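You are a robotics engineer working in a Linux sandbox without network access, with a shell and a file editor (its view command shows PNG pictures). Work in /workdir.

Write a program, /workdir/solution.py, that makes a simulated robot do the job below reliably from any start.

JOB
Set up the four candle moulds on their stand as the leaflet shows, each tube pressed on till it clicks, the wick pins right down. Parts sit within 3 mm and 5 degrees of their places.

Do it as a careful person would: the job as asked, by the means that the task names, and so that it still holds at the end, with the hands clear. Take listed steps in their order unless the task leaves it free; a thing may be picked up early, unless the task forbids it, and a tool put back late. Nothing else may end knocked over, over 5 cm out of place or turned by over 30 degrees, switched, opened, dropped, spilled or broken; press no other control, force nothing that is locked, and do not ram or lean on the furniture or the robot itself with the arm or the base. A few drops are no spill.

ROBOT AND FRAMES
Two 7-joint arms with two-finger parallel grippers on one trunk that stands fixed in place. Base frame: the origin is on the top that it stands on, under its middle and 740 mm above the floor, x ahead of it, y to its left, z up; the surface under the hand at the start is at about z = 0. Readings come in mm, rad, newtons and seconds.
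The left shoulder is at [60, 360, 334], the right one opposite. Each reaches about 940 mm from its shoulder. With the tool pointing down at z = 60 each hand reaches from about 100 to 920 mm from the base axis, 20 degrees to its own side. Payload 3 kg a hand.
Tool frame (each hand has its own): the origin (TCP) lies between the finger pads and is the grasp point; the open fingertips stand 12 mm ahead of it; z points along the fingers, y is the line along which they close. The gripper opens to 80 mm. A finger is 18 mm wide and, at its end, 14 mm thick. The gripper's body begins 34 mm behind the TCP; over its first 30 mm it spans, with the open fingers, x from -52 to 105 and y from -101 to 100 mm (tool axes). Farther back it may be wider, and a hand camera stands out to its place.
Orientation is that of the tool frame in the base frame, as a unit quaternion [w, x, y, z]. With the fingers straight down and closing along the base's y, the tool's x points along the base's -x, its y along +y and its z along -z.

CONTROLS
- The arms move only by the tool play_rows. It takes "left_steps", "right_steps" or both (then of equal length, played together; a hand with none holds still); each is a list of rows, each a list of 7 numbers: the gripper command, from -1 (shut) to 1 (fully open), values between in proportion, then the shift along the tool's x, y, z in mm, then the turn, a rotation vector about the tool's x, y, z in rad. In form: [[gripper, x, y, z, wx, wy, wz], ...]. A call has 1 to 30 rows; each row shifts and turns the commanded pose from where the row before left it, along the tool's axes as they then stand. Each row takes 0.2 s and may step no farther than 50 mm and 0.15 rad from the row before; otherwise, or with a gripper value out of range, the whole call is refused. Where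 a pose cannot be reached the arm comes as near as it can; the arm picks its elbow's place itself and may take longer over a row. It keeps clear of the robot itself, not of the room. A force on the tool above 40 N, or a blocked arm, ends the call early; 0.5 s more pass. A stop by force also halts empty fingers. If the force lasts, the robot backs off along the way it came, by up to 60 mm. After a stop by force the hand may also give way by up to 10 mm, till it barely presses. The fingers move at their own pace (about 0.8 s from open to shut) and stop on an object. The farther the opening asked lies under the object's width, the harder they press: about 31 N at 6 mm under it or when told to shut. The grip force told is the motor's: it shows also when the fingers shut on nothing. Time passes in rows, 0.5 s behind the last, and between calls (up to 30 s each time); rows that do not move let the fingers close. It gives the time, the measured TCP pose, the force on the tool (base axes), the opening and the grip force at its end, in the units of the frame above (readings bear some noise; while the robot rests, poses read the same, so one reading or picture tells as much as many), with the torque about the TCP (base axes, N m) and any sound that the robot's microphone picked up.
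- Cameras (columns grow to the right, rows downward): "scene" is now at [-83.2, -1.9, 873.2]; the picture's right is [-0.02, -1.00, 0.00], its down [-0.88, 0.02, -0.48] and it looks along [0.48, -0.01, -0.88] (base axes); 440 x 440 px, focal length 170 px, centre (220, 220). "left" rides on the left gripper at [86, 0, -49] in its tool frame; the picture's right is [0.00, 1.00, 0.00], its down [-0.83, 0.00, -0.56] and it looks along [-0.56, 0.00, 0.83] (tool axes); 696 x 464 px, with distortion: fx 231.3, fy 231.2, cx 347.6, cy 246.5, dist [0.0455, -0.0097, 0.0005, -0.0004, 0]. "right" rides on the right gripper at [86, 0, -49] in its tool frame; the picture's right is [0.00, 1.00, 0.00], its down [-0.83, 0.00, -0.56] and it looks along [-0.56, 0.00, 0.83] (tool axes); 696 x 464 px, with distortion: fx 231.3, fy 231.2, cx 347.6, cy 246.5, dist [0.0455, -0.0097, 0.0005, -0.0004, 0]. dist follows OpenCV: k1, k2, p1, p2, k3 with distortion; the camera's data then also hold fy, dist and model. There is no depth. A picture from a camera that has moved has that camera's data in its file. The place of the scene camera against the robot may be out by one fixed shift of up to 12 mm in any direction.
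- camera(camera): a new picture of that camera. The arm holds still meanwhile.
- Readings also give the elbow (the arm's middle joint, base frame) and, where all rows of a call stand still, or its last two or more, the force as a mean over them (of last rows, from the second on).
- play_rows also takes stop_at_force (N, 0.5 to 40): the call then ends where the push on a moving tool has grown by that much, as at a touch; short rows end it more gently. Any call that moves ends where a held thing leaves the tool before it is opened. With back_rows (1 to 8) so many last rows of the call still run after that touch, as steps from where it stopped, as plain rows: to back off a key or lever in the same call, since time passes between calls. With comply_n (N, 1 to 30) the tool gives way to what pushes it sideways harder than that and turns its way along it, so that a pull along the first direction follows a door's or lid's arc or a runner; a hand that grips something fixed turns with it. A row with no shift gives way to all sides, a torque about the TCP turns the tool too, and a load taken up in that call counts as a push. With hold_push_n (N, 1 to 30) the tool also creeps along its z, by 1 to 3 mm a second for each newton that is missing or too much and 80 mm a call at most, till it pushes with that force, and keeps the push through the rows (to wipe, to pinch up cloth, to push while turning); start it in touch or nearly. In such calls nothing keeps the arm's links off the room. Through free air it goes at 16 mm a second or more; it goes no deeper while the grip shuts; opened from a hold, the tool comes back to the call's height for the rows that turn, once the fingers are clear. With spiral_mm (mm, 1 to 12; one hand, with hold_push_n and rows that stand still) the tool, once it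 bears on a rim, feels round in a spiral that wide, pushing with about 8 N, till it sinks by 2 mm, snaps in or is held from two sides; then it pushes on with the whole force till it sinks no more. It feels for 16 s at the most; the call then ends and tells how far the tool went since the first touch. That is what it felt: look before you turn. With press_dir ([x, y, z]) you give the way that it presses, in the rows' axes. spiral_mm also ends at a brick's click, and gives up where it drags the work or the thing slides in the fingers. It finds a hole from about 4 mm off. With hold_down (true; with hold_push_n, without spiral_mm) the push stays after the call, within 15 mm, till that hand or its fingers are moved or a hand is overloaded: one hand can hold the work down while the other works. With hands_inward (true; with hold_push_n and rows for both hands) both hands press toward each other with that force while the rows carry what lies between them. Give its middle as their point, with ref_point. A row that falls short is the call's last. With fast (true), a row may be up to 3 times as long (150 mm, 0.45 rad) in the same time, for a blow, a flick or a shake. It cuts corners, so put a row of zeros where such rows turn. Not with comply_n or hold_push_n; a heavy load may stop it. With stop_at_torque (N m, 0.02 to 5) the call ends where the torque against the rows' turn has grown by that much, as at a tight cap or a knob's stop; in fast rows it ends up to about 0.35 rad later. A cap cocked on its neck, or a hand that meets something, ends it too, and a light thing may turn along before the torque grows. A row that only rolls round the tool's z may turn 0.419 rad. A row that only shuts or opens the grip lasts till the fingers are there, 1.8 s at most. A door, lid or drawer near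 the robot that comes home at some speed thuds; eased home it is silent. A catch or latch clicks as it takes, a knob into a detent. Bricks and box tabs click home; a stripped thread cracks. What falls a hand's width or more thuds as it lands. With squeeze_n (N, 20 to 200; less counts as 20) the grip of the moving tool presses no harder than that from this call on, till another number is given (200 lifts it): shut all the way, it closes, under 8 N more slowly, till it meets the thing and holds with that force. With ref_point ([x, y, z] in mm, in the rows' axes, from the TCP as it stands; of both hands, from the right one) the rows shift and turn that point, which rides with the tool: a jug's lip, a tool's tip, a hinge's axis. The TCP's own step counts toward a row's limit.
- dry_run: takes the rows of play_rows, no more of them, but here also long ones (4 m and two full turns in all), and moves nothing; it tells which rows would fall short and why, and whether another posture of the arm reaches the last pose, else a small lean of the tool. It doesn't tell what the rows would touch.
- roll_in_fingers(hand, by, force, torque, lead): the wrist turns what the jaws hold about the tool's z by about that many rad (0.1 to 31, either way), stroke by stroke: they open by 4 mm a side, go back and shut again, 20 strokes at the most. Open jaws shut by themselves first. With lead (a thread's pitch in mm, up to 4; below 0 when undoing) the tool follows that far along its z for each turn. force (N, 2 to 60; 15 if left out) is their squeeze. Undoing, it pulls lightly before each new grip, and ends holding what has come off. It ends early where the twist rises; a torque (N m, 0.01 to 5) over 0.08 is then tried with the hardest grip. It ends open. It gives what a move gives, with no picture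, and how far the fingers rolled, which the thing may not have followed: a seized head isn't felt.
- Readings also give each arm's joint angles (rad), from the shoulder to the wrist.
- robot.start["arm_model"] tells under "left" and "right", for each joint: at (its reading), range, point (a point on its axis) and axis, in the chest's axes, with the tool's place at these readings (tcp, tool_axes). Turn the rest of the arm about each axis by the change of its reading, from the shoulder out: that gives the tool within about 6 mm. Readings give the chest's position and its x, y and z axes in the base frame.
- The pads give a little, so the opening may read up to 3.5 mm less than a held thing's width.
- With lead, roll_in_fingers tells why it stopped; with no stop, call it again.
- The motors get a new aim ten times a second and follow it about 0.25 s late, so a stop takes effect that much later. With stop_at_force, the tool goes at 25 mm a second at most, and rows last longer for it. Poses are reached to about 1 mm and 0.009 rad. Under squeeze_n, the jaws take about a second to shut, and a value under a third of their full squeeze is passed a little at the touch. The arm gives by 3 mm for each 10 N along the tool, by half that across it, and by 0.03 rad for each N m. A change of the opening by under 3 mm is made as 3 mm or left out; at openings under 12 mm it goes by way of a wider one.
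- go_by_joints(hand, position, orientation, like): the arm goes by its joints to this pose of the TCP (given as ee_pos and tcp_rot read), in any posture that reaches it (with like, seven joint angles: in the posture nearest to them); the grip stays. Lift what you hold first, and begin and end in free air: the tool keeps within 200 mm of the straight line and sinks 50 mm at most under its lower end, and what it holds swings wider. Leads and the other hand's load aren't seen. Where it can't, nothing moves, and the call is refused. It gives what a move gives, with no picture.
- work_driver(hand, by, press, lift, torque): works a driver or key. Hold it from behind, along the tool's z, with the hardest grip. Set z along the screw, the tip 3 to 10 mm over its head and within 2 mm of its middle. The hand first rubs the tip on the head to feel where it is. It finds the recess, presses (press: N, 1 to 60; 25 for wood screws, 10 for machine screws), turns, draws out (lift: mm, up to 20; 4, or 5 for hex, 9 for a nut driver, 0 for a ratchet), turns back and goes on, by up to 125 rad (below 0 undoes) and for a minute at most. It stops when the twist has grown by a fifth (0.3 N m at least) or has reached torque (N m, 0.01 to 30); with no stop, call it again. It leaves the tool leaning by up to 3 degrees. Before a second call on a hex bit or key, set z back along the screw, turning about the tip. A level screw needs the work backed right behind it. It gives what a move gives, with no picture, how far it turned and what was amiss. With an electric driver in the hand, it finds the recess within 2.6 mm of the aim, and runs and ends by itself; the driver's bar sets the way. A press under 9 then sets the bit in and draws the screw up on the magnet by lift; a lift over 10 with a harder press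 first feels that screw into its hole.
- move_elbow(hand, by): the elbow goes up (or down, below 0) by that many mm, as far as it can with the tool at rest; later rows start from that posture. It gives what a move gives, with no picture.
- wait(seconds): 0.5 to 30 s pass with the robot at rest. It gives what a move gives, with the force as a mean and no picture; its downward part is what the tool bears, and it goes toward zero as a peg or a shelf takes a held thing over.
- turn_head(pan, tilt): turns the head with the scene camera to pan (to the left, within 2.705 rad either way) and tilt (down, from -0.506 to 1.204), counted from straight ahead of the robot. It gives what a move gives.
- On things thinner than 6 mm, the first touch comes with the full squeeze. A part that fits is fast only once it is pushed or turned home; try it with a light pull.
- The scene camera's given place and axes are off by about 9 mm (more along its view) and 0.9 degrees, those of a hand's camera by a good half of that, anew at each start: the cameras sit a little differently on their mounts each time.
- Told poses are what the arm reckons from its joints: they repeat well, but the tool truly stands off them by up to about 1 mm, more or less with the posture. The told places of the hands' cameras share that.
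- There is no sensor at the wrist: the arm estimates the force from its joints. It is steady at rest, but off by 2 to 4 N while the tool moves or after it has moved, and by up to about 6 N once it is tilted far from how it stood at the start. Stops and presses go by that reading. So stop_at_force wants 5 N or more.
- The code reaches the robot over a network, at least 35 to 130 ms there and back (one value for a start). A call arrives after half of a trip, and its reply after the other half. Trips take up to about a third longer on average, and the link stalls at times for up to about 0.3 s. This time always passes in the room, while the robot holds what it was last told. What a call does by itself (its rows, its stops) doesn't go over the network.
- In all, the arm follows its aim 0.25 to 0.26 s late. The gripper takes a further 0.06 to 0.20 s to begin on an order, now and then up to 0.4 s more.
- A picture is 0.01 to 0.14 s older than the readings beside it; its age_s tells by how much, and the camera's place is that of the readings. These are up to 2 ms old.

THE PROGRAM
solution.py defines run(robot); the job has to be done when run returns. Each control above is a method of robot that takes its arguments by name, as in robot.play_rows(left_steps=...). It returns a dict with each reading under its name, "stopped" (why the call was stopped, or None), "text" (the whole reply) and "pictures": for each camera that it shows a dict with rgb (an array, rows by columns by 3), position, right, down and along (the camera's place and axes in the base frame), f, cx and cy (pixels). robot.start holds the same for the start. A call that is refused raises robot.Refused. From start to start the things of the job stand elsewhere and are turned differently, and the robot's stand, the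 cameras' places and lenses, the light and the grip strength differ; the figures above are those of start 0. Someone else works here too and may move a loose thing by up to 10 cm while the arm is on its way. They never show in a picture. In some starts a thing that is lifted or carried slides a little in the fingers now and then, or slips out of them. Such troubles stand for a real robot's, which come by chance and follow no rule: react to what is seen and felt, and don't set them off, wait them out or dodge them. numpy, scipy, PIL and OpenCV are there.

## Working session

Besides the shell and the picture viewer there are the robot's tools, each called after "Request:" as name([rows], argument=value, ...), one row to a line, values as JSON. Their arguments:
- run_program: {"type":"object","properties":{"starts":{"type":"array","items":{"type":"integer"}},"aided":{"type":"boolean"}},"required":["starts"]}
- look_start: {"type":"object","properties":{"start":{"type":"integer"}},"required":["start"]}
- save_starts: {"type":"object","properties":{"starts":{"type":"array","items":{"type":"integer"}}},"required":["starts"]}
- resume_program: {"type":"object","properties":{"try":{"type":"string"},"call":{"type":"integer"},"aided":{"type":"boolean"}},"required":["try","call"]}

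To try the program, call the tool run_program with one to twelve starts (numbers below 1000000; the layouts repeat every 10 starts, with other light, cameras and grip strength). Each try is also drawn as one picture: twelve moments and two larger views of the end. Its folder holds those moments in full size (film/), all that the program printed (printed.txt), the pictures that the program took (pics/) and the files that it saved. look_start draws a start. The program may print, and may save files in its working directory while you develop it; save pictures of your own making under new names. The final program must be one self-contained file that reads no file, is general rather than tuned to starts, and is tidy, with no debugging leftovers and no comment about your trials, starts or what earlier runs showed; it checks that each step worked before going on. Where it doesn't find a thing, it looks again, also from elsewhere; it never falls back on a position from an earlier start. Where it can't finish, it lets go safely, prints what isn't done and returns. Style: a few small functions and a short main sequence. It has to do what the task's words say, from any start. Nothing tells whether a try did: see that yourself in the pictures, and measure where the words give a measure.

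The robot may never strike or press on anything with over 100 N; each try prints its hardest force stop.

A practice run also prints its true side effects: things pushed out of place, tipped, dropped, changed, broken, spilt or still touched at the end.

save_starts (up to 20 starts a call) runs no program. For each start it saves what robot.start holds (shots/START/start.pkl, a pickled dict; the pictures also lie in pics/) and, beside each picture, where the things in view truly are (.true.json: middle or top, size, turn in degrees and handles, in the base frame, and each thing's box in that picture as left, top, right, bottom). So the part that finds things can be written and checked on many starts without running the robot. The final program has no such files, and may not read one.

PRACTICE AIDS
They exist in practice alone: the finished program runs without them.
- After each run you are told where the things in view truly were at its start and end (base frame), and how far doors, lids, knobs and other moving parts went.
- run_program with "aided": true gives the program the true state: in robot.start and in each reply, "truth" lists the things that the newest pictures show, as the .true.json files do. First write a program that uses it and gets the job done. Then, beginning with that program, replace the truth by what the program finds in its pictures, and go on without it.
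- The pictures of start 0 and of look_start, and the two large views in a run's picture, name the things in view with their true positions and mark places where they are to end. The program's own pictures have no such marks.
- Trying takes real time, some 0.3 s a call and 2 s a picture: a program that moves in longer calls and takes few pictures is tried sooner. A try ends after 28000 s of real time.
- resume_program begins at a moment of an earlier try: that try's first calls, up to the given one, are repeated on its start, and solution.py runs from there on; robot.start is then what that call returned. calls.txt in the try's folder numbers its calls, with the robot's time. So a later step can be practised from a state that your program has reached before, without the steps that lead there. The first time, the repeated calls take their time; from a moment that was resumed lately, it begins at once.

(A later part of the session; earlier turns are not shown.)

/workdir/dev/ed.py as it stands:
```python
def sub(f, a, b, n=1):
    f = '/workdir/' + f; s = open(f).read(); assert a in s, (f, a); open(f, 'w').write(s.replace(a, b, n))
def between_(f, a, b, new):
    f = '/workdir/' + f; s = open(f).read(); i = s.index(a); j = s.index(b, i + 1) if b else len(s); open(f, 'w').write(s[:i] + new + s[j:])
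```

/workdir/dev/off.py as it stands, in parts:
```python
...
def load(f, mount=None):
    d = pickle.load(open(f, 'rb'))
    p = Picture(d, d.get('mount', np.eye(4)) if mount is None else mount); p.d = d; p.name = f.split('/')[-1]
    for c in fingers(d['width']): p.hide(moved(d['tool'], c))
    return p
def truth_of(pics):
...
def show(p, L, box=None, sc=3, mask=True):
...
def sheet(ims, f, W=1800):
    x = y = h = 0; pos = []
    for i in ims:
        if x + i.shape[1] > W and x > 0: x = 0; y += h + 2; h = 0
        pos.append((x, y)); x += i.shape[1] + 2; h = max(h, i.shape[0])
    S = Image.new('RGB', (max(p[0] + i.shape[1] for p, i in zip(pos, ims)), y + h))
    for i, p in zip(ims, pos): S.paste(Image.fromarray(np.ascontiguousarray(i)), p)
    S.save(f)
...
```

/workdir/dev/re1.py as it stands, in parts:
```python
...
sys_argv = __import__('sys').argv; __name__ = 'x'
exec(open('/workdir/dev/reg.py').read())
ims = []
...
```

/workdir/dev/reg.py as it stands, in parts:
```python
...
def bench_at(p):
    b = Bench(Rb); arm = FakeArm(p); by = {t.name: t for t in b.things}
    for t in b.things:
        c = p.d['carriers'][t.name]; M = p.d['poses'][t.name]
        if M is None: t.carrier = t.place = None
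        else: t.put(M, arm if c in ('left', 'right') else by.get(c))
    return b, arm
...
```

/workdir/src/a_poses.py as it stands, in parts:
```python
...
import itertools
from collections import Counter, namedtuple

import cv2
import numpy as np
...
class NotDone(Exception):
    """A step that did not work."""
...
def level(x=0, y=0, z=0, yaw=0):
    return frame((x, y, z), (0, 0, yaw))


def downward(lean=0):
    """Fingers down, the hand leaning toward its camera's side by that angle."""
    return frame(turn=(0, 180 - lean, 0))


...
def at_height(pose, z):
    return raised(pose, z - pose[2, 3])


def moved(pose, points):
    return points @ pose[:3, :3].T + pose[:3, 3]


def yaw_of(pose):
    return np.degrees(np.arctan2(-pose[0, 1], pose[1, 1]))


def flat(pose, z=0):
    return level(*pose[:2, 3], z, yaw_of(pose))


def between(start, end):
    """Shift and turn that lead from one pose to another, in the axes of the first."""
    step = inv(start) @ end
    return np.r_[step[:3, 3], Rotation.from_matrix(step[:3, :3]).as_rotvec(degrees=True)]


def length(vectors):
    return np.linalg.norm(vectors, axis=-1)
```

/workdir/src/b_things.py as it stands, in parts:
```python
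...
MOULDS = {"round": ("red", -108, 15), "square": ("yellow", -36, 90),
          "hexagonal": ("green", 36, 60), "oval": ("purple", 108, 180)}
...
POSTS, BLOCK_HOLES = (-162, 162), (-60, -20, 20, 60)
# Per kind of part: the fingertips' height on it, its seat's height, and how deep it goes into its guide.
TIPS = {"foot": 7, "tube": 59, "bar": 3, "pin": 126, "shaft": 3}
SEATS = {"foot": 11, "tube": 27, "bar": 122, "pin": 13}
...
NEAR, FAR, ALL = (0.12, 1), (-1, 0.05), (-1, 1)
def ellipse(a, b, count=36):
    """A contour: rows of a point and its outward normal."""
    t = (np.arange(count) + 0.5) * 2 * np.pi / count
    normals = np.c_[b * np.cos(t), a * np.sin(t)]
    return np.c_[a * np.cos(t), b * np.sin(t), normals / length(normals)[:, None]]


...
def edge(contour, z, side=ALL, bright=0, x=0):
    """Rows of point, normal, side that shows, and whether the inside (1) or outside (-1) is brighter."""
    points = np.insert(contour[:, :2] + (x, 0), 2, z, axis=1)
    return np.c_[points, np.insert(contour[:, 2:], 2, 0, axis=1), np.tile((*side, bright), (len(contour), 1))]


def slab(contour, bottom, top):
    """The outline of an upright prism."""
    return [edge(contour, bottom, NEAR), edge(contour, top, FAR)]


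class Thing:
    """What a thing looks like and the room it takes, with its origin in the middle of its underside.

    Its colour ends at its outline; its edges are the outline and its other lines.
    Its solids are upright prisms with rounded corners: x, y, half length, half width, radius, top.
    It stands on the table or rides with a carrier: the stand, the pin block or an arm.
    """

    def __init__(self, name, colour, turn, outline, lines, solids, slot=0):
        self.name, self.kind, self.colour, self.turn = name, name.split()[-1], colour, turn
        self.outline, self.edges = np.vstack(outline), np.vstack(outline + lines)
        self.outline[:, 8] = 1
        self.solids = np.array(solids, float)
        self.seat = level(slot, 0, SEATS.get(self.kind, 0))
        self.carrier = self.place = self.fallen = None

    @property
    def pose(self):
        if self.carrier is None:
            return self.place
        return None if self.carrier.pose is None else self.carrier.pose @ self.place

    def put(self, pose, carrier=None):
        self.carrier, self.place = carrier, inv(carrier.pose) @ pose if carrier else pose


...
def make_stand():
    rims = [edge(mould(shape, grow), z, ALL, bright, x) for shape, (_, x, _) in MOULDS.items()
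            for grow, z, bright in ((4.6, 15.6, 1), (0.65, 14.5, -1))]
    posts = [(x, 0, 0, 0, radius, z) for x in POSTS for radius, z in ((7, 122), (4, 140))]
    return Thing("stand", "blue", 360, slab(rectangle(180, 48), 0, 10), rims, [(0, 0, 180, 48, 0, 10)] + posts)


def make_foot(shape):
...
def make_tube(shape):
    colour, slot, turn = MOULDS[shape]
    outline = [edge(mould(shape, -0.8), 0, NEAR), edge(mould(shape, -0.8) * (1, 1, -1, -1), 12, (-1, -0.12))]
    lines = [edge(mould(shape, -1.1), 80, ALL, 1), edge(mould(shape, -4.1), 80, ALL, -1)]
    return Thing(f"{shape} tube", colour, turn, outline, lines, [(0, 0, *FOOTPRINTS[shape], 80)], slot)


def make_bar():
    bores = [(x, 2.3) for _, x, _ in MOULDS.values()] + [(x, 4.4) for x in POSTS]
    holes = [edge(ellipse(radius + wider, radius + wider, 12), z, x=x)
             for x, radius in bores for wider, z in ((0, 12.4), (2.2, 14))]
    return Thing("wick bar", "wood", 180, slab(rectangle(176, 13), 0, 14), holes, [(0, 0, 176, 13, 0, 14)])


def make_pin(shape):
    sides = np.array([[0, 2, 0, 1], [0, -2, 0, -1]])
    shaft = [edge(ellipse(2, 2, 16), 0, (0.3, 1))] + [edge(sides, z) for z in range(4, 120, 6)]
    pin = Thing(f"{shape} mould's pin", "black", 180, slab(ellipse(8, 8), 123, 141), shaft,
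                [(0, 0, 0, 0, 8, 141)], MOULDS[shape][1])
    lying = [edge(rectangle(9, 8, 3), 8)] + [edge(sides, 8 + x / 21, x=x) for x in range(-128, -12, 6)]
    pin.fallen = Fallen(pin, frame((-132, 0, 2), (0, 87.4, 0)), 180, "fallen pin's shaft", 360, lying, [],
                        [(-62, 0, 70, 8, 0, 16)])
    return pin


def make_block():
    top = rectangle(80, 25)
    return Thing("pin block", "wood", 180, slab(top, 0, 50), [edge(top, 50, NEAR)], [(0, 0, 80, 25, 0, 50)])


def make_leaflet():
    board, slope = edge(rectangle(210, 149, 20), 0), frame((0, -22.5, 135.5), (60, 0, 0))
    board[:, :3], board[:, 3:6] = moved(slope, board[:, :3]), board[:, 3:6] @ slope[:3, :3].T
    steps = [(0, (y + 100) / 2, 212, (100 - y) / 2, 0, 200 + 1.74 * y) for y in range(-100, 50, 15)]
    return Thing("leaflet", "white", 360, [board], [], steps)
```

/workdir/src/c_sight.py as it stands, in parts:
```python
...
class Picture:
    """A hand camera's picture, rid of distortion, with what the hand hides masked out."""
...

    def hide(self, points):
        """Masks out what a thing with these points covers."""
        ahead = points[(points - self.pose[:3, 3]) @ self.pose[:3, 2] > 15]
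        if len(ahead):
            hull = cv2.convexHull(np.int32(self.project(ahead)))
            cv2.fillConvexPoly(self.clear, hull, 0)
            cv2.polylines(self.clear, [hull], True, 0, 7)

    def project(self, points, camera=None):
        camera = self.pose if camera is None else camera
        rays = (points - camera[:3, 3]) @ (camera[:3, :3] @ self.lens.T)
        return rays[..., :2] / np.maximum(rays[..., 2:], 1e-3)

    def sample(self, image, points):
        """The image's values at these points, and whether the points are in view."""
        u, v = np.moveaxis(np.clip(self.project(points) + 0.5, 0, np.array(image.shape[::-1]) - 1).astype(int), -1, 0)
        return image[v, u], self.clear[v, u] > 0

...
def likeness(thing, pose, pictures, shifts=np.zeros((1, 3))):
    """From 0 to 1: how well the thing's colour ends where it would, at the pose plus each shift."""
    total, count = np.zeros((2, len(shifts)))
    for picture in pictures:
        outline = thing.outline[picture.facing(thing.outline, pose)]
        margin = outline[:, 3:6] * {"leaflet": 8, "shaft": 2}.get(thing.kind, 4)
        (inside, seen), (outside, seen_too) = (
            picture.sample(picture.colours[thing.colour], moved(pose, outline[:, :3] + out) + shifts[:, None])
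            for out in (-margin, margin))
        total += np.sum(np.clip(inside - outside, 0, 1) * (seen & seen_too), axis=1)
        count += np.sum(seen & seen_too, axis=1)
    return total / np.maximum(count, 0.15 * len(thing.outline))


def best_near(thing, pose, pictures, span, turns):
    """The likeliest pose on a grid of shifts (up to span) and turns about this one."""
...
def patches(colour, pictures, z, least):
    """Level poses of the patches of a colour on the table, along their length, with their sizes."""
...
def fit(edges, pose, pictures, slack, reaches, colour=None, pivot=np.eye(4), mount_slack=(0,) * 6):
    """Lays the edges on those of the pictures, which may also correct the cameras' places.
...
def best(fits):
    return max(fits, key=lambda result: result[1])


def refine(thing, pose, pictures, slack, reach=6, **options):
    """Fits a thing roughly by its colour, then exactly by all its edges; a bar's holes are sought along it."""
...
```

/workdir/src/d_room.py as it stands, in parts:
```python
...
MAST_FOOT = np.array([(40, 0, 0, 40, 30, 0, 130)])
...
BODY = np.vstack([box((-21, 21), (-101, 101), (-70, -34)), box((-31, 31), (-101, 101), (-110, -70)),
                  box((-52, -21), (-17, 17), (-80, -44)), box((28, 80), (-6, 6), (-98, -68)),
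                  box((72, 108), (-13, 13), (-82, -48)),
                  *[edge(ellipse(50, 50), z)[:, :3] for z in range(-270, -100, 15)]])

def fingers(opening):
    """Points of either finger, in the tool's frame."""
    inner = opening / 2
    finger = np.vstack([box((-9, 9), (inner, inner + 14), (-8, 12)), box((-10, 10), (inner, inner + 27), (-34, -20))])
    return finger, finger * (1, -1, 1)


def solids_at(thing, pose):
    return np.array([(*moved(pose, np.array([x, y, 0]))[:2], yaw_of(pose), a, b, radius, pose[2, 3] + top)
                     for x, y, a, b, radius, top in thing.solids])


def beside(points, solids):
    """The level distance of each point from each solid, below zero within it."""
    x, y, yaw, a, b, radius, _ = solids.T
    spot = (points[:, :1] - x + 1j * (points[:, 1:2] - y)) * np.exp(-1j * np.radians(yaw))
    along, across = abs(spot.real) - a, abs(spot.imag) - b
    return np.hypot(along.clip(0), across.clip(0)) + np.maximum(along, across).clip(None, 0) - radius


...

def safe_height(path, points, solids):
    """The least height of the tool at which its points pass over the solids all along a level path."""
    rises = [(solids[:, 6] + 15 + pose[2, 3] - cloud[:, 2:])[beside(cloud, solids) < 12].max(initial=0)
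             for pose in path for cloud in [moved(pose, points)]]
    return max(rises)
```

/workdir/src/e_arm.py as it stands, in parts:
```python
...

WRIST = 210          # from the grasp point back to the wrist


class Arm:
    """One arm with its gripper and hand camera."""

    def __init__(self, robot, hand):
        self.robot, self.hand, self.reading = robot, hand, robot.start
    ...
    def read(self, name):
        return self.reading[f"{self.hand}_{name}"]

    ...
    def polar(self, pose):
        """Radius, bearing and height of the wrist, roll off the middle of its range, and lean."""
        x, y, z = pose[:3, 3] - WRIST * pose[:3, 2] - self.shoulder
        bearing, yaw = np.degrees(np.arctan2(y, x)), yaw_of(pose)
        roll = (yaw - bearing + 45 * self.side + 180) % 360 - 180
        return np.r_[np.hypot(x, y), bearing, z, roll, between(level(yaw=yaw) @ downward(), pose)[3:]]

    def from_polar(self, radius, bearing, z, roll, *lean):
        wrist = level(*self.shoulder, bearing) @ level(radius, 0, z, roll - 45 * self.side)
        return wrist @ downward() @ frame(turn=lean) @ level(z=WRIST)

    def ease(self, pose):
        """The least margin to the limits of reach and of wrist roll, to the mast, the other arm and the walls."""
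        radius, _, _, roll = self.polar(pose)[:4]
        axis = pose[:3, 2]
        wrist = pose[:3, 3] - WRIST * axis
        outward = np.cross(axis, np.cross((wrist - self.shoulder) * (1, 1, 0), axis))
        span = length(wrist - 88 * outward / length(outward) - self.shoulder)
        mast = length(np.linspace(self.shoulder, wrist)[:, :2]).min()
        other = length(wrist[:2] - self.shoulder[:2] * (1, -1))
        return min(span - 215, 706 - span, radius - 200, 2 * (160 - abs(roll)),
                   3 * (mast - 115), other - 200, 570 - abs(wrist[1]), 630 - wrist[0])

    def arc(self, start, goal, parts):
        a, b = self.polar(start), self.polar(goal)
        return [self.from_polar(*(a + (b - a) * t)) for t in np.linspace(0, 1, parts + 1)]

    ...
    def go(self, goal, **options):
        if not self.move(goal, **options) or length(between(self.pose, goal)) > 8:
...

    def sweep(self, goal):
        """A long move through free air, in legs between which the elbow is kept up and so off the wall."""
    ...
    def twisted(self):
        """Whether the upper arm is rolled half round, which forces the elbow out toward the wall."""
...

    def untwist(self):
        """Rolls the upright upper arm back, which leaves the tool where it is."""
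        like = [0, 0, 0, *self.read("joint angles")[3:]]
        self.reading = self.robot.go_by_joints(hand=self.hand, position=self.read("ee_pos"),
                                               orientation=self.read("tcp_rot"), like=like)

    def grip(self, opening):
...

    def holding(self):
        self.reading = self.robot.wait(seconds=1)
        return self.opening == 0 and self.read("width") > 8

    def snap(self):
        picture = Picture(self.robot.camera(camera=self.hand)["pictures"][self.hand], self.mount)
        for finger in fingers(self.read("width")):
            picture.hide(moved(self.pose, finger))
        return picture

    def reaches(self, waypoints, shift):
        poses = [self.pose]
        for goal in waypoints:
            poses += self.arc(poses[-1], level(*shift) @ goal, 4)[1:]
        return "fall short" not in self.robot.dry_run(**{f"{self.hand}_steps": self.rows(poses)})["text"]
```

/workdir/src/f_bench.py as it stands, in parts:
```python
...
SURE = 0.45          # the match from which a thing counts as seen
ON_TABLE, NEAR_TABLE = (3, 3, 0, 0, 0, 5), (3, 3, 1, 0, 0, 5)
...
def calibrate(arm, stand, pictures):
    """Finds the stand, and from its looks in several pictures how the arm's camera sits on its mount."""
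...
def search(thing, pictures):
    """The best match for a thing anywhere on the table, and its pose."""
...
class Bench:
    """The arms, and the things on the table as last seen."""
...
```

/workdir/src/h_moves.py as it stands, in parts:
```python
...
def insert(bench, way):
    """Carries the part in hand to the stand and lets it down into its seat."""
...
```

```bash
cd /workdir && python - <<'E'
import sys; sys.path.insert(0,'dev')
from ed import *
sub('src/b_things.py','''    pin = Thing(f"{shape} mould's pin", "black", 180, slab(ellipse(8, 8), 123, 141), shaft,
                [(0, 0, 0, 0, 8, 141)], MOULDS[shape][1])
''','''    head = [edge(ellipse(radius, radius), z, side, -1)
            for radius, z, side in ((8, 123, NEAR), (7.7, 139, (-0.3, 0.12)), (6, 141, (-1, -0.3)))]
    pin = Thing(f"{shape} mould's pin", "black", 180, head, shaft, [(0, 0, 0, 0, 8, 141)], MOULDS[shape][1])
''')
E
ls runs/019_start8 | grep pkl | tr '\n' ' '; grep TRUTH runs/019_start8/log.txt | cut -c1-400; cat dev/reg.py | head -30; cat > /tmp/a.py <<'E'
exec(open('/workdir/dev/off.py').read())
P=[load(f) for f in sorted(glob.glob('runs/019_start8/p*job.pkl'))]
T={tuple(t['centre']):t for p in P for t in p.d['truth'] if t['name']=='wick pin'}
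for t in T.values(): print({k:t[k] for k in t if k!='box'})
ims=[]
for p in P[:5]:
    uv=p.project(np.array([[300,300,0],[520,300,0],[300,520,0],[520,520,0.]])); lo=np.clip(uv.min(0),0,[600,400]).astype(int); hi=np.clip(uv.max(0),lo+20,[696,464]).astype(int)
    ims.append(show(p,[],box=(*lo,*hi),sc=3))
sheet(ims,'v/a.png',1700)
E
python /tmp/a.py
```

```text
fits.pkl p000_left_take.pkl p001_left_take.pkl p002_left_drop.pkl p003_left_take.pkl p004_left_take.pkl p005_left_drop.pkl p006_left_take.pkl p007_left_take.pkl p008_left_drop.pkl p009_left_take.pkl p010_left_take.pkl p011_left_drop.pkl p012_left_job.pkl p013_left_job.pkl p014_left_job.pkl p015_left_job.pkl p016_left_job.pkl p017_right_job.pkl p018_right_job.pkl p019_right_job.pkl p020_right_job.pkl p021_right_job.pkl  542.1 #428  TRUTH []
 560.5 #445  TRUTH [('wick pin', [395.0, 360.0, 5.0], 23.0, 87)]
 579.4 #462  TRUTH [('wick pin', [336.0, 392.0, 5.0], 33.0, 87), ('wick pin', [396.0, 361.0, 5.0], 25.0, 87)]
 599.1 #479  TRUTH [('wick pin', [423.0, 448.0, 5.0], 160.0, 87), ('wick pin', [336.0, 392.0, 5.0], 33.0, 87), ('wick pin', [396.0, 361.0, 5.0], 25.0, 87)]
# reg.py glob... : re-runs the close fits on saved pictures
exec(open('/workdir/dev/off.py').read())
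from collections import defaultdict
class Rb: start = {}
class FakeArm:
    def __init__(s, p): s.p = p; s.pose = p.d['tool']
    def snap(s): return s.p
def bench_at(p):
    b = Bench(Rb); arm = FakeArm(p); by = {t.name: t for t in b.things}
    for t in b.things:
        c = p.d['carriers'][t.name]; M = p.d['poses'][t.name]
        if M is None: t.carrier = t.place = None
        else: t.put(M, arm if c in ('left', 'right') else by.get(c))
    return b, arm
def true_of(p, t, pose):
    c = [x for x in p.d['truth'] or [] if x['name'].replace('candle mould ', '') == t.name or (t.kind == 'pin' and x['name'] == 'wick pin')]
    if c:
        x = min(c, key=lambda x: length(np.array([*x['centre'][:2], x['foot_top_z'][0]]) - pose[:3, 3])); return np.array([*x['centre'][:2], x['foot_top_z'][0]])
if __name__ == '__main__':
  S = defaultdict(list)
  for f in sorted(sum((glob.glob(f'runs/{g}/p*.pkl') for g in sys.argv[1:]), [])):
    tag = f.split('_')[-1][:-4]
    if tag not in ('take', 'aim'): continue
    p = load(f); b, arm = bench_at(p); n = f.split('/')[1] + ':' + p.name[1:4]
    if tag == 'take':
        t = min((t for t in b.things if t.pose is not None and not t.carrier and t.kind not in ('stand', 'leaflet')), key=lambda t: beside(arm.pose[None, :2, 3], solids_at(t, t.pose)).min())
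        sc, q = match(t, t.pose, [p]); tr = true_of(p, t, q)
        if tr is not None: S[t.kind, 'high' if arm.pose[2, 3] > 195 else 'low'].append((length(q[:2, 3] - tr[:2]), sc, n))
    else:
        t = b.load(arm)
{'name': 'wick pin', 'centre': [423.0, 448.0, 5.0], 'size': [16.0, 16.0, 141.0], 'yaw': 160.0, 'tilt': 87, 'foot_top_z': [-9.0, 20.0]}
{'name': 'wick pin', 'centre': [336.0, 392.0, 5.0], 'size': [16.0, 16.0, 141.0], 'yaw': 33.0, 'tilt': 87, 'foot_top_z': [-8.0, 18.0]}
{'name': 'wick pin', 'centre': [396.0, 361.0, 5.0], 'size': [16.0, 16.0, 141.0], 'yaw': 25.0, 'tilt': 87, 'foot_top_z': [-8.0, 18.0]}
{'name': 'wick pin', 'centre': [517.0, 311.0, 77.0], 'size': [16.0, 16.0, 141.0], 'yaw': -55.0, 'tilt': 2, 'foot_top_z': [6.0, 147.0]}
```

View /workdir/v/a.png

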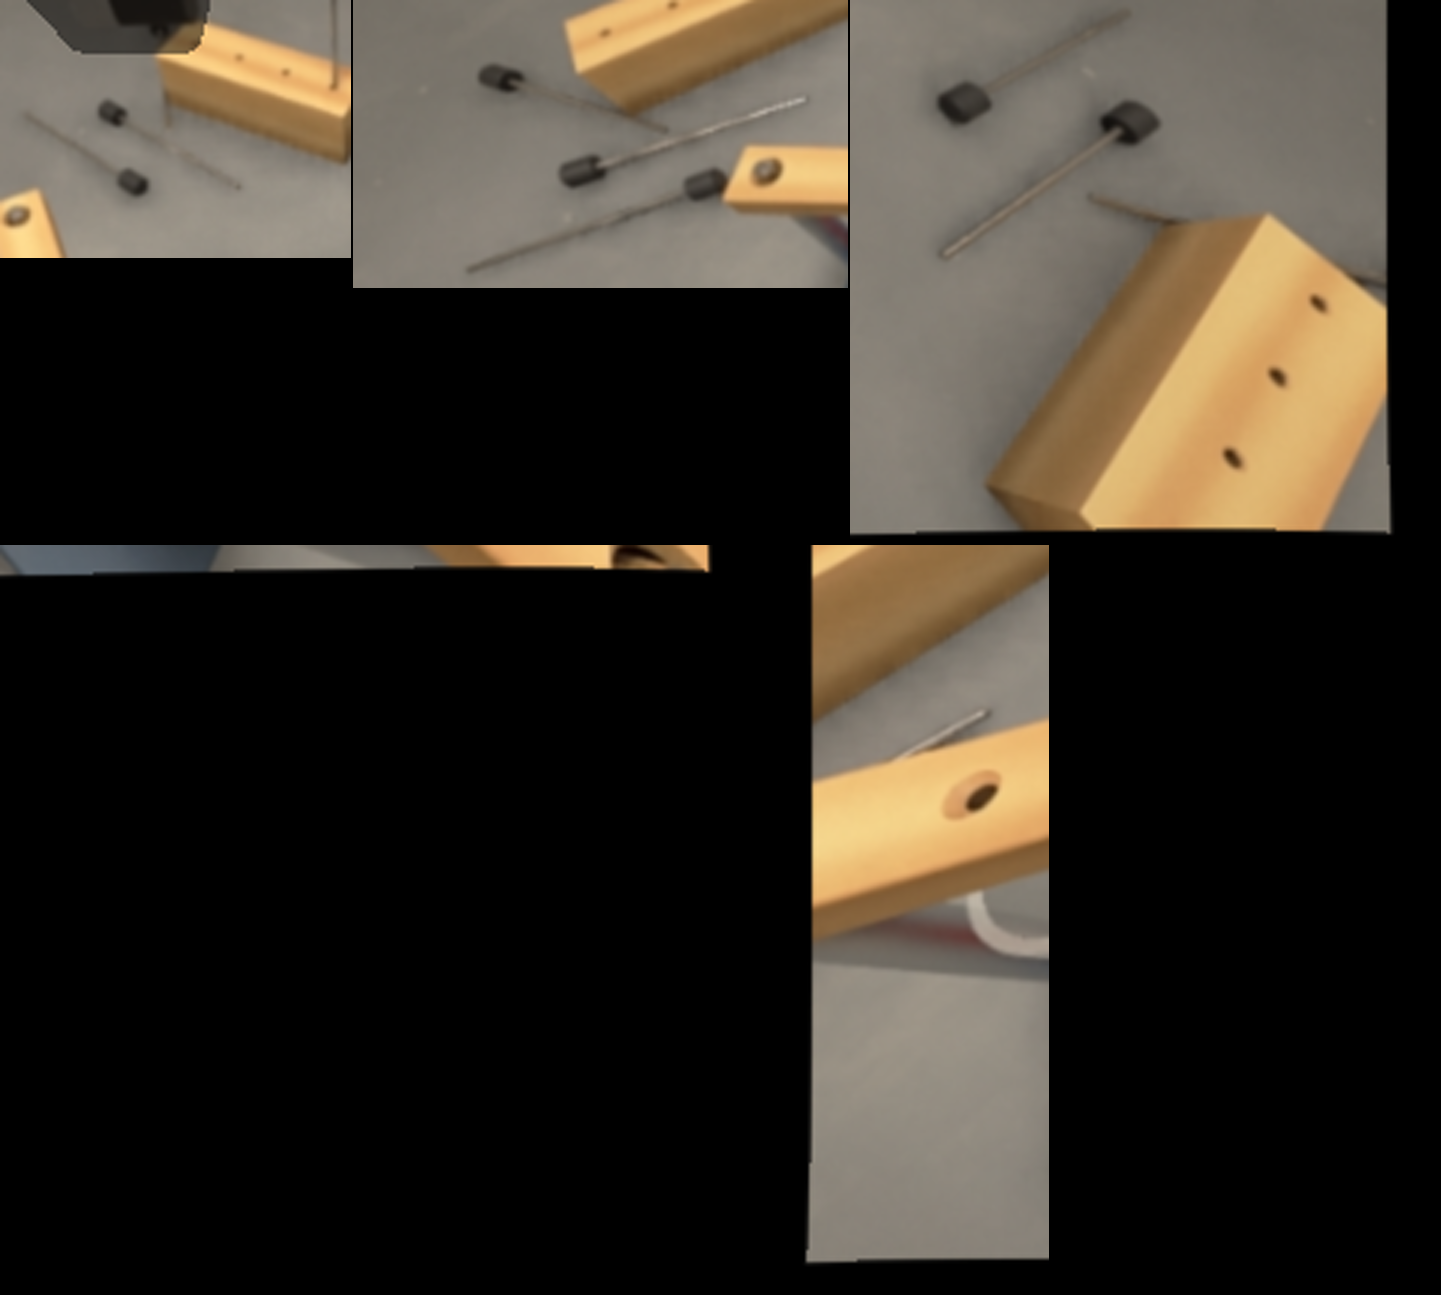

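```bash
cd /workdir && cp -r src src_old2 && python - <<'E'
import sys; sys.path.insert(0,'dev')
from ed import *
sub('src/c_sight.py','''        total += np.sum(np.clip(inside - outside, 0, 1) * (seen & seen_too), axis=1)
''','''        contrast = abs(inside - outside) if thing.kind == "shaft" else inside - outside      # steel may gleam
        total += np.sum(np.clip(contrast, 0, 1) * (seen & seen_too), axis=1)
''')
E
cat > /tmp/a.py <<'E'
exec(open('/workdir/dev/off.py').read())
P=[load(f) for f in sorted(glob.glob('runs/019_start8/p*job.pkl'))]
stand=make_stand(); S=P[0].d['poses']['stand']
for p in P:
    q=p.pose; a=fit(stand.edges,S,[p],(0,)*6,(3,2),mount_slack=(1,1,1,.3,.3,.3))[1]; print(f'{a:.2f}',end=' ')
    if a<SURE: p.pose=q
print()
pin=make_pin('round'); F=pin.fallen
for least in (0.6,0.9):
  t0=time.time()
  for k,(pose,a,b) in enumerate(patches('black',P,8,least)[:16]):
    if a>60: print(k,'big',pose[:2,3],a,b); continue
    s0,q=best_near(F,pose,P,4,range(0,360,3)); s1,q=best_near(F,q,P,3,np.arange(-3,3.1,.5))
    q2,ag=fit(F.edges,q,P,ON_TABLE,(3,2,2))
    print(k,pose[:2,3],f'{a:.0f}x{b:.0f} {s0:.2f} {s1:.2f} ag {ag:.2f}',moved(q2,np.array([-61.5,0,0]))[:2],f'{yaw_of(q2):.0f}')
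  print(time.time()-t0)
B=P[0].d['poses']['pin block']
for x in BLOCK_HOLES:
    h=B@level(x,0,6); print(x,likeness(pin,h,P),refine(pin,h,P,NEAR_TABLE)[1], best_near(pin,h,P,4,[0])[0])
for _,x,_ in MOULDS.values():
    h=S@level(x,0,13); print(x,likeness(pin,h,P),refine(pin,h,P,NEAR_TABLE)[1], best_near(pin,h,P,4,[0])[0])
E
python /tmp/a.py
```

```text
0.42 0.69 0.76 0.50 0.40 0.41 0.65 0.80 0.48 0.52 
0 big [292.56 -17.09] 245.19717407226562 101.41034698486328
1 big [309. 173.] 117.94088745117188 65.37547302246094
2 big [ 86.18 479.8 ] 160.88304138183594 52.4644775390625
3 [66. -4.] 48x12 0.22 0.26 ag 0.22 [ 2.76 18.15] -14
4 [438. 508.] 40x20 0.29 0.35 ag 0.46 [424.32 456.32] 71
5 big [250.  82.] 68.0 12.0
6 [370. 410.] 28x20 0.38 0.41 ag 0.64 [394.52 364.42] 117
7 big [436. 376.] 74.8627700805664 11.82043743133545
8 [520. 292.] 34x11 0.19 0.21 ag 0.29 [563.68 326.36] -141
9 [358. 334.] 17x11 0.37 0.39 ag 0.30 [360.06 401.07] -92
10 [608. 486.] 12x8 0.11 0.13 ag 0.11 [669.06 477.1 ] 166
6.437487363815308
0 big [ 288. -112.] 64.0 40.0
1 [302.57 149.02] 42x39 0.39 0.44 ag 0.36 [315.87  85.32] 94
2 big [298.94 -46.24] 61.11897659301758 24.253562927246094
3 [302.  58.] 28x28 0.41 0.42 ag 0.37 [303.01  -5.25] 95
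4 [300. 212.] 32x24 0.37 0.38 ag 0.29 [309.99 155.64] 98
5 [64. -4.] 40x8 0.22 0.26 ag 0.21 [ 1.44 19.03] -14
6 [438. 506.] 28x12 0.29 0.36 ag 0.52 [426.07 455.9 ] 73
7 [370. 412.] 16x12 0.39 0.41 ag 0.64 [394.51 364.51] 117
8 [360. 332.] 0x0 0.36 0.39 ag 0.24 [362.09 392.21] -92
6.898599147796631
-60 [0.72] 0.4239766081871345 0.9596539772335443
-20 [0.02] 0.08428246013667426 0.031186372053512226
20 [0.02] 0.09879518072289156 0.026947738595801293
60 [0.02] 0.0889487870619946 0.02436899944338772
-108 [0.25] 0.20600858369098712 0.3099564840960591
-36 [0.23] 0.2375 0.28506429613606465
36 [0.24] 0.16709183673469388 0.2652929185200548
108 [0.28] 0.16310160427807488 0.3069771116781732
```

```bash
cd /workdir && python - <<'E'
import sys; sys.path.insert(0,'dev')
from ed import *
between_('src/c_sight.py','    def hide(self','    def project','''    def without(self, clouds):
        """The picture with all that is masked out which some things, given by their points, cover."""
        rest = copy.copy(self)
        rest.clear = self.clear.copy()
        for points in clouds:
            ahead = points[(points - self.pose[:3, 3]) @ self.pose[:3, 2] > 15]
            if len(ahead):
                hull = cv2.convexHull(np.int32(self.project(ahead)))
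                cv2.fillConvexPoly(rest.clear, hull, 0)
                cv2.polylines(rest.clear, [hull], True, 0, 7)
        return rest

''')
sub('dev/off.py',"    for c in fingers(d['width']): p.hide(moved(d['tool'], c))\n    return p","    return p.without(moved(d['tool'], c) for c in fingers(d['width']))")
E
cat > /tmp/a.py <<'E'
exec(open('/workdir/dev/reg.py').read().split("if __name__")[0])
P=[load(f) for f in sorted(glob.glob('runs/019_start8/p*job.pkl'))]
b,_=bench_at(P[0]); stand=b.stand; S=stand.pose
for p in P:
    q=p.pose; a=fit(stand.edges,S,[p],(0,)*6,(3,2),mount_slack=(1,1,1,.3,.3,.3))[1]
    if a<SURE: p.pose=q
P=[p.without(moved(t.pose,t.edges[:,:3]) for t in b.things if t.pose is not None and t.kind!='pin') for p in P]
pin=make_pin('round'); F=pin.fallen
for least in (0.6,0.9):
  t0=time.time()
  for k,(pose,a,b) in enumerate(patches('black',P,8,least)[:16]):
    if a>60: print(k,'big',pose[:2,3],a,b); continue
    s0,q=best_near(F,pose,P,6,range(0,360,3)); s1,q=best_near(F,q,P,5,range(-4,5))
    q2,ag=fit(F.edges,q,P,ON_TABLE,(3,2,2))
    print(k,pose[:2,3],f'{a:.0f}x{b:.0f} {s0:.2f} {s1:.2f} ag {ag:.2f}',moved(q2,np.array([-61.5,0,0]))[:2],f'{yaw_of(q2):.0f}')
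  print(time.time()-t0)
E
python /tmp/a.py
```

```text
0 big [ 86.18 479.8 ] 160.88304138183594 52.4644775390625
1 [440. 504.] 48x32 0.64 0.65 ag 0.54 [429.27 437.5 ] 82
2 [66. -4.] 48x12 0.23 0.27 ag 0.22 [ 1.36 19.24] -13
3 [370. 412.] 32x20 0.47 0.48 ag 0.34 [430.09 418.67] -177
4 [360. 334.] 28x16 0.41 0.42 ag 0.40 [401.5 381.3] -136
5 [ 632. -370.] 28x8 0.15 0.17 ag 0.37 [ 659.78 -320.71] -110
6 [608. 486.] 12x8 0.12 0.17 ag 0.22 [573.43 423.79] 61
7 [352.  28.] 16x0 0.08 0.13 ag 0.11 [312.71  77.26] -64
6.511349201202393
0 [440.8 505.6] 39x21 0.63 0.66 ag 0.50 [485.44 460.98] 141
1 [64. -4.] 40x8 0.23 0.27 ag 0.24 [ 1.6  19.47] -12
2 [368. 412.] 24x16 0.48 0.49 ag 0.41 [430.09 415.19] 175
3 [359.2 333.6] 21x14 0.40 0.41 ag 0.42 [401.55 381.21] -136
3.3554770946502686
```

```bash
cd /workdir && cat > /tmp/a.py <<'E'
exec(open('/workdir/dev/reg.py').read().split("if __name__")[0])
def reg(P,stand):
  for p in P:
    q=p.pose; a=fit(stand.edges,stand.pose,[p],(0,)*6,(3,2),mount_slack=(1,1,1,.3,.3,.3))[1]
    if a<SURE: p.pose=q
def both(foot,P):
    out=[]
    for look in (foot,foot.fallen):
        s,q=search(look,P)
        out.append(f'{s:.2f}' + ('' if q is None else f'({refine(look,q,P,NEAR_TABLE)[1]:.2f},{likeness(look,q,P)[0]:.2f})'))
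    return ' / '.join(out)
fs=sorted(glob.glob('runs/020_start100/p*.pkl'))
P=[load(f) for f in fs[19:29]]; b,_=bench_at(P[0]); reg(P,b.stand)
for foot in b.feet[1:]: print('survey',foot.name,both(foot,P))
for f in fs[29:36]:
    if 'take' in f: print(f[-20:],both(b.feet[1],[load(f)]))
for r in (101,104,106):
    fs=sorted(glob.glob(f'runs/020_start{r}/p*.pkl')); P=[load(f,np.eye(4)) for f in fs[:10]]; b=Bench(Rb)
    for arm, own in zip(b.arms, (P[:5], P[5:])): calibrate(arm, b.stand, own)
    reg(P,b.stand)
    print(r,[both(foot,P) for foot in b.feet])
    for f in fs[10:32]:
        if 'take' in f:
            p=load(f); b,arm=bench_at(p); t=min((t for t in b.things if t.pose is not None and not t.carrier and t.kind not in ('stand', 'leaflet')), key=lambda t: beside(arm.pose[None, :2, 3], solids_at(t, t.pose)).min())
            if t.kind=='foot': print('  ',t.name[:3],both(t,[p]),end='')
    print()
E
python /tmp/a.py
```

```text
survey square foot 0.64(0.56,0.42) / 0.80(0.85,0.74)
survey hexagonal foot 0.94(0.89,1.00) / 0.61(0.40,0.72)
survey oval foot 0.86(0.82,0.90) / 0.61(0.46,0.68)
/p029_right_take.pkl 0.67(0.35,0.98) / 0.91(0.83,1.00)
/p030_right_take.pkl 0.74(0.46,0.99) / 0.94(0.87,1.00)
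/p031_right_take.pkl 0.65(0.51,0.80) / 0.99(0.98,0.99)
/p032_right_take.pkl 0.74(0.51,0.96) / 1.00(1.00,0.99)
/p033_right_take.pkl 0.55(0.37,0.73) / 0.90(0.81,0.99)
101 ['0.71(0.58,0.81) / 0.61(0.44,0.69)', '0.80(0.66,0.93) / 0.68(0.53,0.55)', '0.85(0.71,0.96) / 0.59(0.41,0.74)', '0.84(0.68,1.00) / 0.66(0.46,0.75)']
   rou 0.82(0.66,1.00) / 0.79(0.55,1.00)   rou 0.94(0.90,1.00) / 0.61(0.27,1.00)   squ 0.88(0.75,1.00) / 0.71(0.40,1.00)   squ 0.92(0.82,1.00) / 0.71(0.54,0.87)   hex 0.85(0.68,1.00) / 0.72(0.48,1.00)   hex 0.95(0.85,1.00) / 0.71(0.39,0.97)   ova 0.91(0.78,1.00) / 0.85(0.66,1.00)   ova 0.98(0.95,1.00) / 0.63(0.39,0.85)   ova 0.92(0.88,1.00) / 0.79(0.56,0.97)   ova 0.87(0.74,1.00) / 0.58(0.33,0.86)
104 ['0.91(0.84,0.97) / 0.66(0.46,0.78)', '0.96(0.92,0.98) / 0.67(0.50,0.78)', '0.94(0.89,0.99) / 0.63(0.46,0.79)', '0.95(0.90,0.99) / 0.74(0.57,0.74)']
   rou 0.88(0.75,1.00) / 0.78(0.54,1.00)   rou 0.94(0.89,1.00) / 0.61(0.36,1.00)   squ 0.99(0.99,1.00) / 0.80(0.60,1.00)   squ 0.98(0.99,0.98) / 0.55(0.52,0.48)   hex 0.97(0.96,1.00) / 0.74(0.46,1.00)   hex 0.93(0.88,1.00) / 0.70(0.50,0.86)   ova 0.69(1.00,0.93) / 0.78(0.52,0.99)   ova 0.89(0.76,1.00) / 0.48(0.36,0.60)   ova 0.99(1.00,0.99) / 0.73(0.52,0.98)   ova 0.94(0.88,1.00) / 0.55(0.27,0.87)
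106 ['0.80(0.68,0.90) / 0.67(0.51,0.70)', '0.89(0.82,0.96) / 0.71(0.49,0.73)', '0.87(0.76,0.95) / 0.66(0.47,0.78)', '0.90(0.82,0.97) / 0.76(0.62,0.67)']
   rou 0.79(0.58,0.99) / 0.76(0.52,1.00)   rou 0.87(0.72,1.00) / 0.68(0.41,0.93)   squ 0.88(0.75,1.00) / 0.71(0.40,1.00)   squ 0.86(0.74,0.99) / 0.62(0.59,0.67)   hex 0.86(0.70,1.00) / 0.75(0.50,1.00)   hex 0.98(0.94,1.00) / 0.68(0.43,0.92)   ova 0.95(0.90,1.00) / 0.70(0.41,0.99)   ova 0.89(0.77,0.88) / 0.51(0.26,0.71)   ova 0.93(0.87,1.00) / 0.72(0.44,0.98)   ova 0.92(0.79,0.96) / 0.50(0.24,0.80)
```

```bash
cd /workdir && python - <<'E'
import sys; sys.path.insert(0,'dev')
from ed import *
sub('src/a_poses.py','from collections import Counter, namedtuple\n','from collections import Counter, namedtuple\nfrom contextlib import suppress\n')
sub('src/b_things.py','"shaft": 3}','"shaft": 2}')
sub('src/b_things.py','''        self.carrier = self.place = self.fallen = None
''','''        self.carrier = self.place = self.fallen = None
        self.source = None      # the pose and carrier that it had when it was last picked up
        self.done = False
''')
sub('src/b_things.py','''    def put(self, pose, carrier=None):''','''    @property
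    def points(self):
        return moved(self.pose, self.edges[:, :3])

    def put(self, pose, carrier=None):''')
between_('src/d_room.py','def fingers(','    """Points of either','''WRIST = 210          # from the grasp point back to the wrist
JOINT = 88           # from there to the joint that bends the wrist
HOUSING = np.array([(x - JOINT, y, z) for x, z, *_ in ellipse(55, 55, 16) for y in range(-100, 101, 20)])


def fingers(opening):
''')
between_('src/d_room.py','def safe_height(',None,'''def rise_over(points, solids):
    """How far the points have to rise to pass over the solids."""
    return (solids[:, 6] + 15 - points[:, 2:])[beside(points, solids) < 12].max(initial=-np.inf)


''')
sub('src/e_arm.py','''WRIST = 210          # from the grasp point back to the wrist


''','')
between_('src/e_arm.py','    def ease(','    def arc(','''    def wrist(self, pose):
        """The wrist's frame at a pose of the tool: z along the tool, x away from the shoulder."""
        wrist = pose @ level(z=-WRIST)
        x, y, _ = (wrist[:3, 3] - self.shoulder) * (1, 1, 0) @ wrist[:3, :3]
        return wrist @ level(yaw=np.degrees(np.arctan2(y, x)))

    def bulk(self, pose):
        """Points all over the hand and the wrist's housing, but for the fingers."""
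        return np.vstack([moved(pose, BODY), moved(self.wrist(pose), HOUSING)])

    def ease(self, pose):
        """The least margin to the limits of reach and of wrist roll, to the mast, the other arm and the walls."""
        radius, _, _, roll = self.polar(pose)[:4]
        wrist, joint = moved(self.wrist(pose), np.array([(0, 0, 0), (-JOINT, 0, 0)]))
        span = length(joint - self.shoulder)
        mast = length(np.linspace(self.shoulder, wrist)[:, :2]).min()
        other = length(wrist[:2] - self.shoulder[:2] * (1, -1))
        return min(span - 215, 706 - span, radius - 200, 2 * (160 - abs(roll)),
                   3 * (mast - 115), other - 200, 570 - abs(wrist[1]), 630 - wrist[0])

''')
between_('src/e_arm.py','    def holding(','    def reaches(','''    def holding(self):
        self.reading = self.robot.wait(seconds=1)
        return self.opening == 0 and self.read("width") > 1

    def snap(self):
        picture = Picture(self.robot.camera(camera=self.hand)["pictures"][self.hand], self.mount)
        return picture.without(moved(self.pose, finger) for finger in fingers(self.read("width")))

''')
sub('src/e_arm.py','''        self.reading = self.robot.go_by_joints(hand=self.hand, position=self.read("ee_pos"),
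                                               orientation=self.read("tcp_rot"), like=like)
''','''        with suppress(self.robot.Refused):
            self.reading = self.robot.go_by_joints(hand=self.hand, position=self.read("ee_pos"),
                                                   orientation=self.read("tcp_rot"), like=like)
''')
E
cat > src/f_bench.py <<'E'
# ---------------------------------------------------------------- what is where

SURE = 0.45          # the match from which a thing counts as seen
ON_TABLE, NEAR_TABLE = (3, 3, 0, 0, 0, 5), (3, 3, 1, 0, 0, 5)
# Where the left hand looks from: x, y, z, yaw. The right hand's places mirror them.
VIEWS = [(380, 30, 340, 60), (250, 40, 340, 0), (360, 40, 340, -180), (310, 40, 220, -135), (290, 0, 220, -20)]
SIDE_VIEWS = [(400, 300, 300, 45), (480, 330, 300, -90), (400, 330, 300, -180)]


def calibrate(arm, stand, pictures):
    """Finds the stand, and from its looks in several pictures how the arm's camera sits on its mount."""
    plates = patches(stand.colour, pictures, 8, 0.4)[:4]
    if not plates:
        raise NotDone("the stand was not found")
    pose = min(plates, key=lambda plate: abs(plate[1] - 360) + abs(plate[2] - 96))[0]
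    pose, _ = fit(stand.outline, pose, pictures, (20, 20, 0, 0, 0, 5), (24, 12, 6), stand.colour,
                  mount_slack=(10, 10, 10, 1, 1, 1))
    pose, _ = best(fit(stand.edges, pose @ level(yaw=turn), pictures, ON_TABLE, (3,)) for turn in (0, 180))
    pose, agreement = fit(stand.edges, pose, pictures, ON_TABLE, (3, 2, 2), mount_slack=(5, 5, 5, 0.5, 0.5, 0.5))
    if agreement < SURE:
        raise NotDone("the stand was not seen clearly")
    arm.mount = inv(pictures[0].told) @ pictures[0].pose
    stand.put(pose)


def register(picture, stand):
    """The picture with its place corrected by the stand, if that shows well in it."""
    exact = copy.copy(picture)
    _, agreement = fit(stand.edges, stand.pose, [exact], (0,) * 6, (3, 2), mount_slack=(1, 1, 1, 0.3, 0.3, 0.3))
    return exact if agreement > SURE else picture


def match(thing, pose, pictures):
    """How well a thing shows near a level pose, and its exact pose there."""
    if thing.kind == "leaflet":
        return likeness(thing, pose, pictures)[0], pose
    if thing.kind == "shaft":
        exact, score = fit(thing.edges, pose, pictures, ON_TABLE, (3, 2, 2))
    else:
        exact, score = refine(thing, pose, pictures, NEAR_TABLE)
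    if thing.kind != "tube":
        score = (score + likeness(thing, exact, pictures)[0]) / 2
    return score, flat(exact, pose[2, 3])


def seeds(thing, pictures):
    """Where a thing may be on the table: poses, each with the span and the turns to try about it."""
    if thing.kind == "leaflet":
        return [(level(x, y, 0, -90), 50, range(-40, 41, 5)) for x in (500, 600, 700) for y in range(-300, 301, 100)]
    if thing.kind == "shaft":
        return [(pose, 6, range(0, 360, 3)) for pose, size, _ in patches(thing.colour, pictures, 8, 0.6) if size < 60]
    z, least = (6, 0.08) if thing.kind == "tube" else (thing.solids[0, 5] / 2, 0.4)
    poses = [pose for pose, *_ in patches(thing.colour, pictures, z, least)[:6]]
    if thing.kind in ("foot", "tube"):
        return [(pose, 25, range(0, thing.turn, 10)) for pose in poses]
    ahead = np.array([1, 0, 0]) if thing.pose is None else thing.pose[:3, 0]
    return [(pose @ level(yaw=180 * (pose[:3, 0] @ ahead < 0)), 25, range(-9, 10, 3)) for pose in poses]


def search(thing, pictures, solids):
    """The best match for a thing anywhere on the table between some solids, and its pose."""
    found = [(0, None)]
    free = [seed for seed in seeds(thing, pictures) if beside(seed[0][None, :, 3], solids).min() > 0]
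    for pose, span, turns in free[:21]:
        _, pose = best_near(thing, pose, pictures, span, turns)
        score, pose = best_near(thing, pose, pictures, 5, range(-4, 5))
        if score > 0.05:
            found.append(match(thing, pose, pictures))
    return max(found, key=lambda result: result[0])


def in_view(thing, pictures):
    return any(picture.sample(picture.clear, thing.points)[1].mean() > 0.3 for picture in pictures)


class Bench:
    """The arms, and the things on the table as last seen."""

    def __init__(self, robot):
        self.arms = [Arm(robot, "left"), Arm(robot, "right")]
        self.stand, self.bar, self.block, self.leaflet = make_stand(), make_bar(), make_block(), make_leaflet()
        self.feet = [make_foot(shape) for shape in MOULDS]
        self.tubes = [make_tube(shape) for shape in MOULDS]
        self.pins = [make_pin(shape) for shape in MOULDS]
        self.parts = [self.bar, *self.feet, *self.tubes, *self.pins]
        self.things = [self.stand, self.leaflet, self.block, *self.parts]
        for pin, x in zip(self.pins, BLOCK_HOLES):
            pin.carrier, pin.place = self.block, level(x, 0, 6)
        self.failures = Counter()

    def known(self):
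        """The things whose poses are known, each as it looks now."""
        return [look for thing in self.things for look in (thing, thing.fallen) if look and look.pose is not None]

    def missing(self):
        known = self.known()
        return [thing for thing in self.things if thing not in known and thing.fallen not in known]

    def solids(self, but=None):
        others = [thing for thing in self.known() if not but or but not in (thing, thing.carrier)]
        return np.vstack([MAST_FOOT, *(solids_at(thing, thing.pose) for thing in others)])

    def load(self, arm):
        return next((thing for thing in self.known() if thing.carrier is arm), None)

    def route(self, arm, start, goal, least, load=None, held=None, bounds=()):
        """The two corners of a path up from a pose and across to over a goal, high enough to clear everything."""
        points = np.vstack([*fingers(80)] + ([moved(held, load.edges[:, :3])] if load else []))
        solids = np.vstack([self.solids(but=load), *bounds])
        z = max(pose[2, 3] + rise_over(np.vstack([arm.bulk(pose), moved(pose, points)]), solids)
                for pose in arm.arc(at_height(start, 300), at_height(goal, 300), 24))
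        return [at_height(start, max(z, start[2, 3])), at_height(goal, max(z, least))]

    def travel(self, arm, goal, least):
        load = self.load(arm)
        for corner in self.route(arm, arm.pose, goal, least, load, load and load.place):
            arm.sweep(corner)

    def park(self, arm):
        """Draws an arm in and takes it out of the other's way."""
        radius, *others = arm.polar(arm.pose)
        if radius > 580:
            self.travel(arm, arm.from_polar(560, *others), least=arm.pose[2, 3])
        if length(between(arm.pose, arm.rest)) > 10:
            self.travel(arm, arm.rest, least=arm.rest[2, 3])

    def straighten(self, arm):
        if arm.twisted():
            self.travel(arm, arm.upright, least=arm.upright[2, 3])
            arm.untwist()

    def look_round(self, arm, views):
        pictures = []
        for x, y, z, yaw in views:
            arm.go(at_height(arm.pose, max(z, arm.pose[2, 3])))
            arm.sweep(level(x, y * arm.side, z, yaw * arm.side) @ downward())
            pictures.append(arm.snap())
        self.park(arm)
        if np.array_equal(arm.mount, np.eye(4)):
            calibrate(arm, self.stand, pictures)
        return pictures

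    def survey(self):
        """Looks over the whole table with both hands, and again from the sides if anything is missing."""
        pictures = []
        for views in (VIEWS, SIDE_VIEWS):
            fresh = [picture for arm in self.arms for picture in self.look_round(arm, views)]
            pictures += [register(picture, self.stand) for picture in fresh]
            self.follow(pictures)
            for thing in self.missing():
                if thing.pose is None and not thing.carrier:
                    self.find(thing, pictures)
            if not self.missing():
                return
        raise NotDone(f"the {self.missing()[0].name} was not found")

    def find(self, thing, pictures):
        """Finds a thing on the table; one that was in hand may also lie fallen, or be back in a hole."""
        looks = [thing, thing.fallen] if thing.source and thing.fallen else [thing]
        found = [(*search(look, pictures, self.solids()), None, look) for look in looks if look.kind != "pin"]
        for pose, carrier in [thing.source, (self.stand.pose @ thing.seat, self.stand)] if thing.source else []:
            if carrier:
                found.append((match(thing, pose, pictures)[0], pose, carrier, thing))
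        score, pose, carrier, look = max(found, key=lambda result: result[0])
        if score > SURE - 0.1 * (look.kind == "shaft"):
            look.put(pose, carrier)

    def follow(self, pictures):
        """Follows the things on the table that have moved, by one picture only a short way; gives those seen."""
        sure, far = (SURE + 0.15, 130) if len(pictures) == 1 else (SURE, np.inf)
        seen = []
        for thing in self.known():
            if thing.carrier or thing.kind == "leaflet" or not in_view(thing, pictures):
                continue
            score, _ = match(thing, thing.pose, pictures)
            if score < SURE:
                better, pose = search(thing, pictures, self.solids(but=thing))
                if better < max(sure, score + 0.25) or length(between(thing.pose, pose)[:3]) > far:
                    continue
                thing.put(pose)
            seen.append(thing)
        return seen


E
```

```text
(no output)
```

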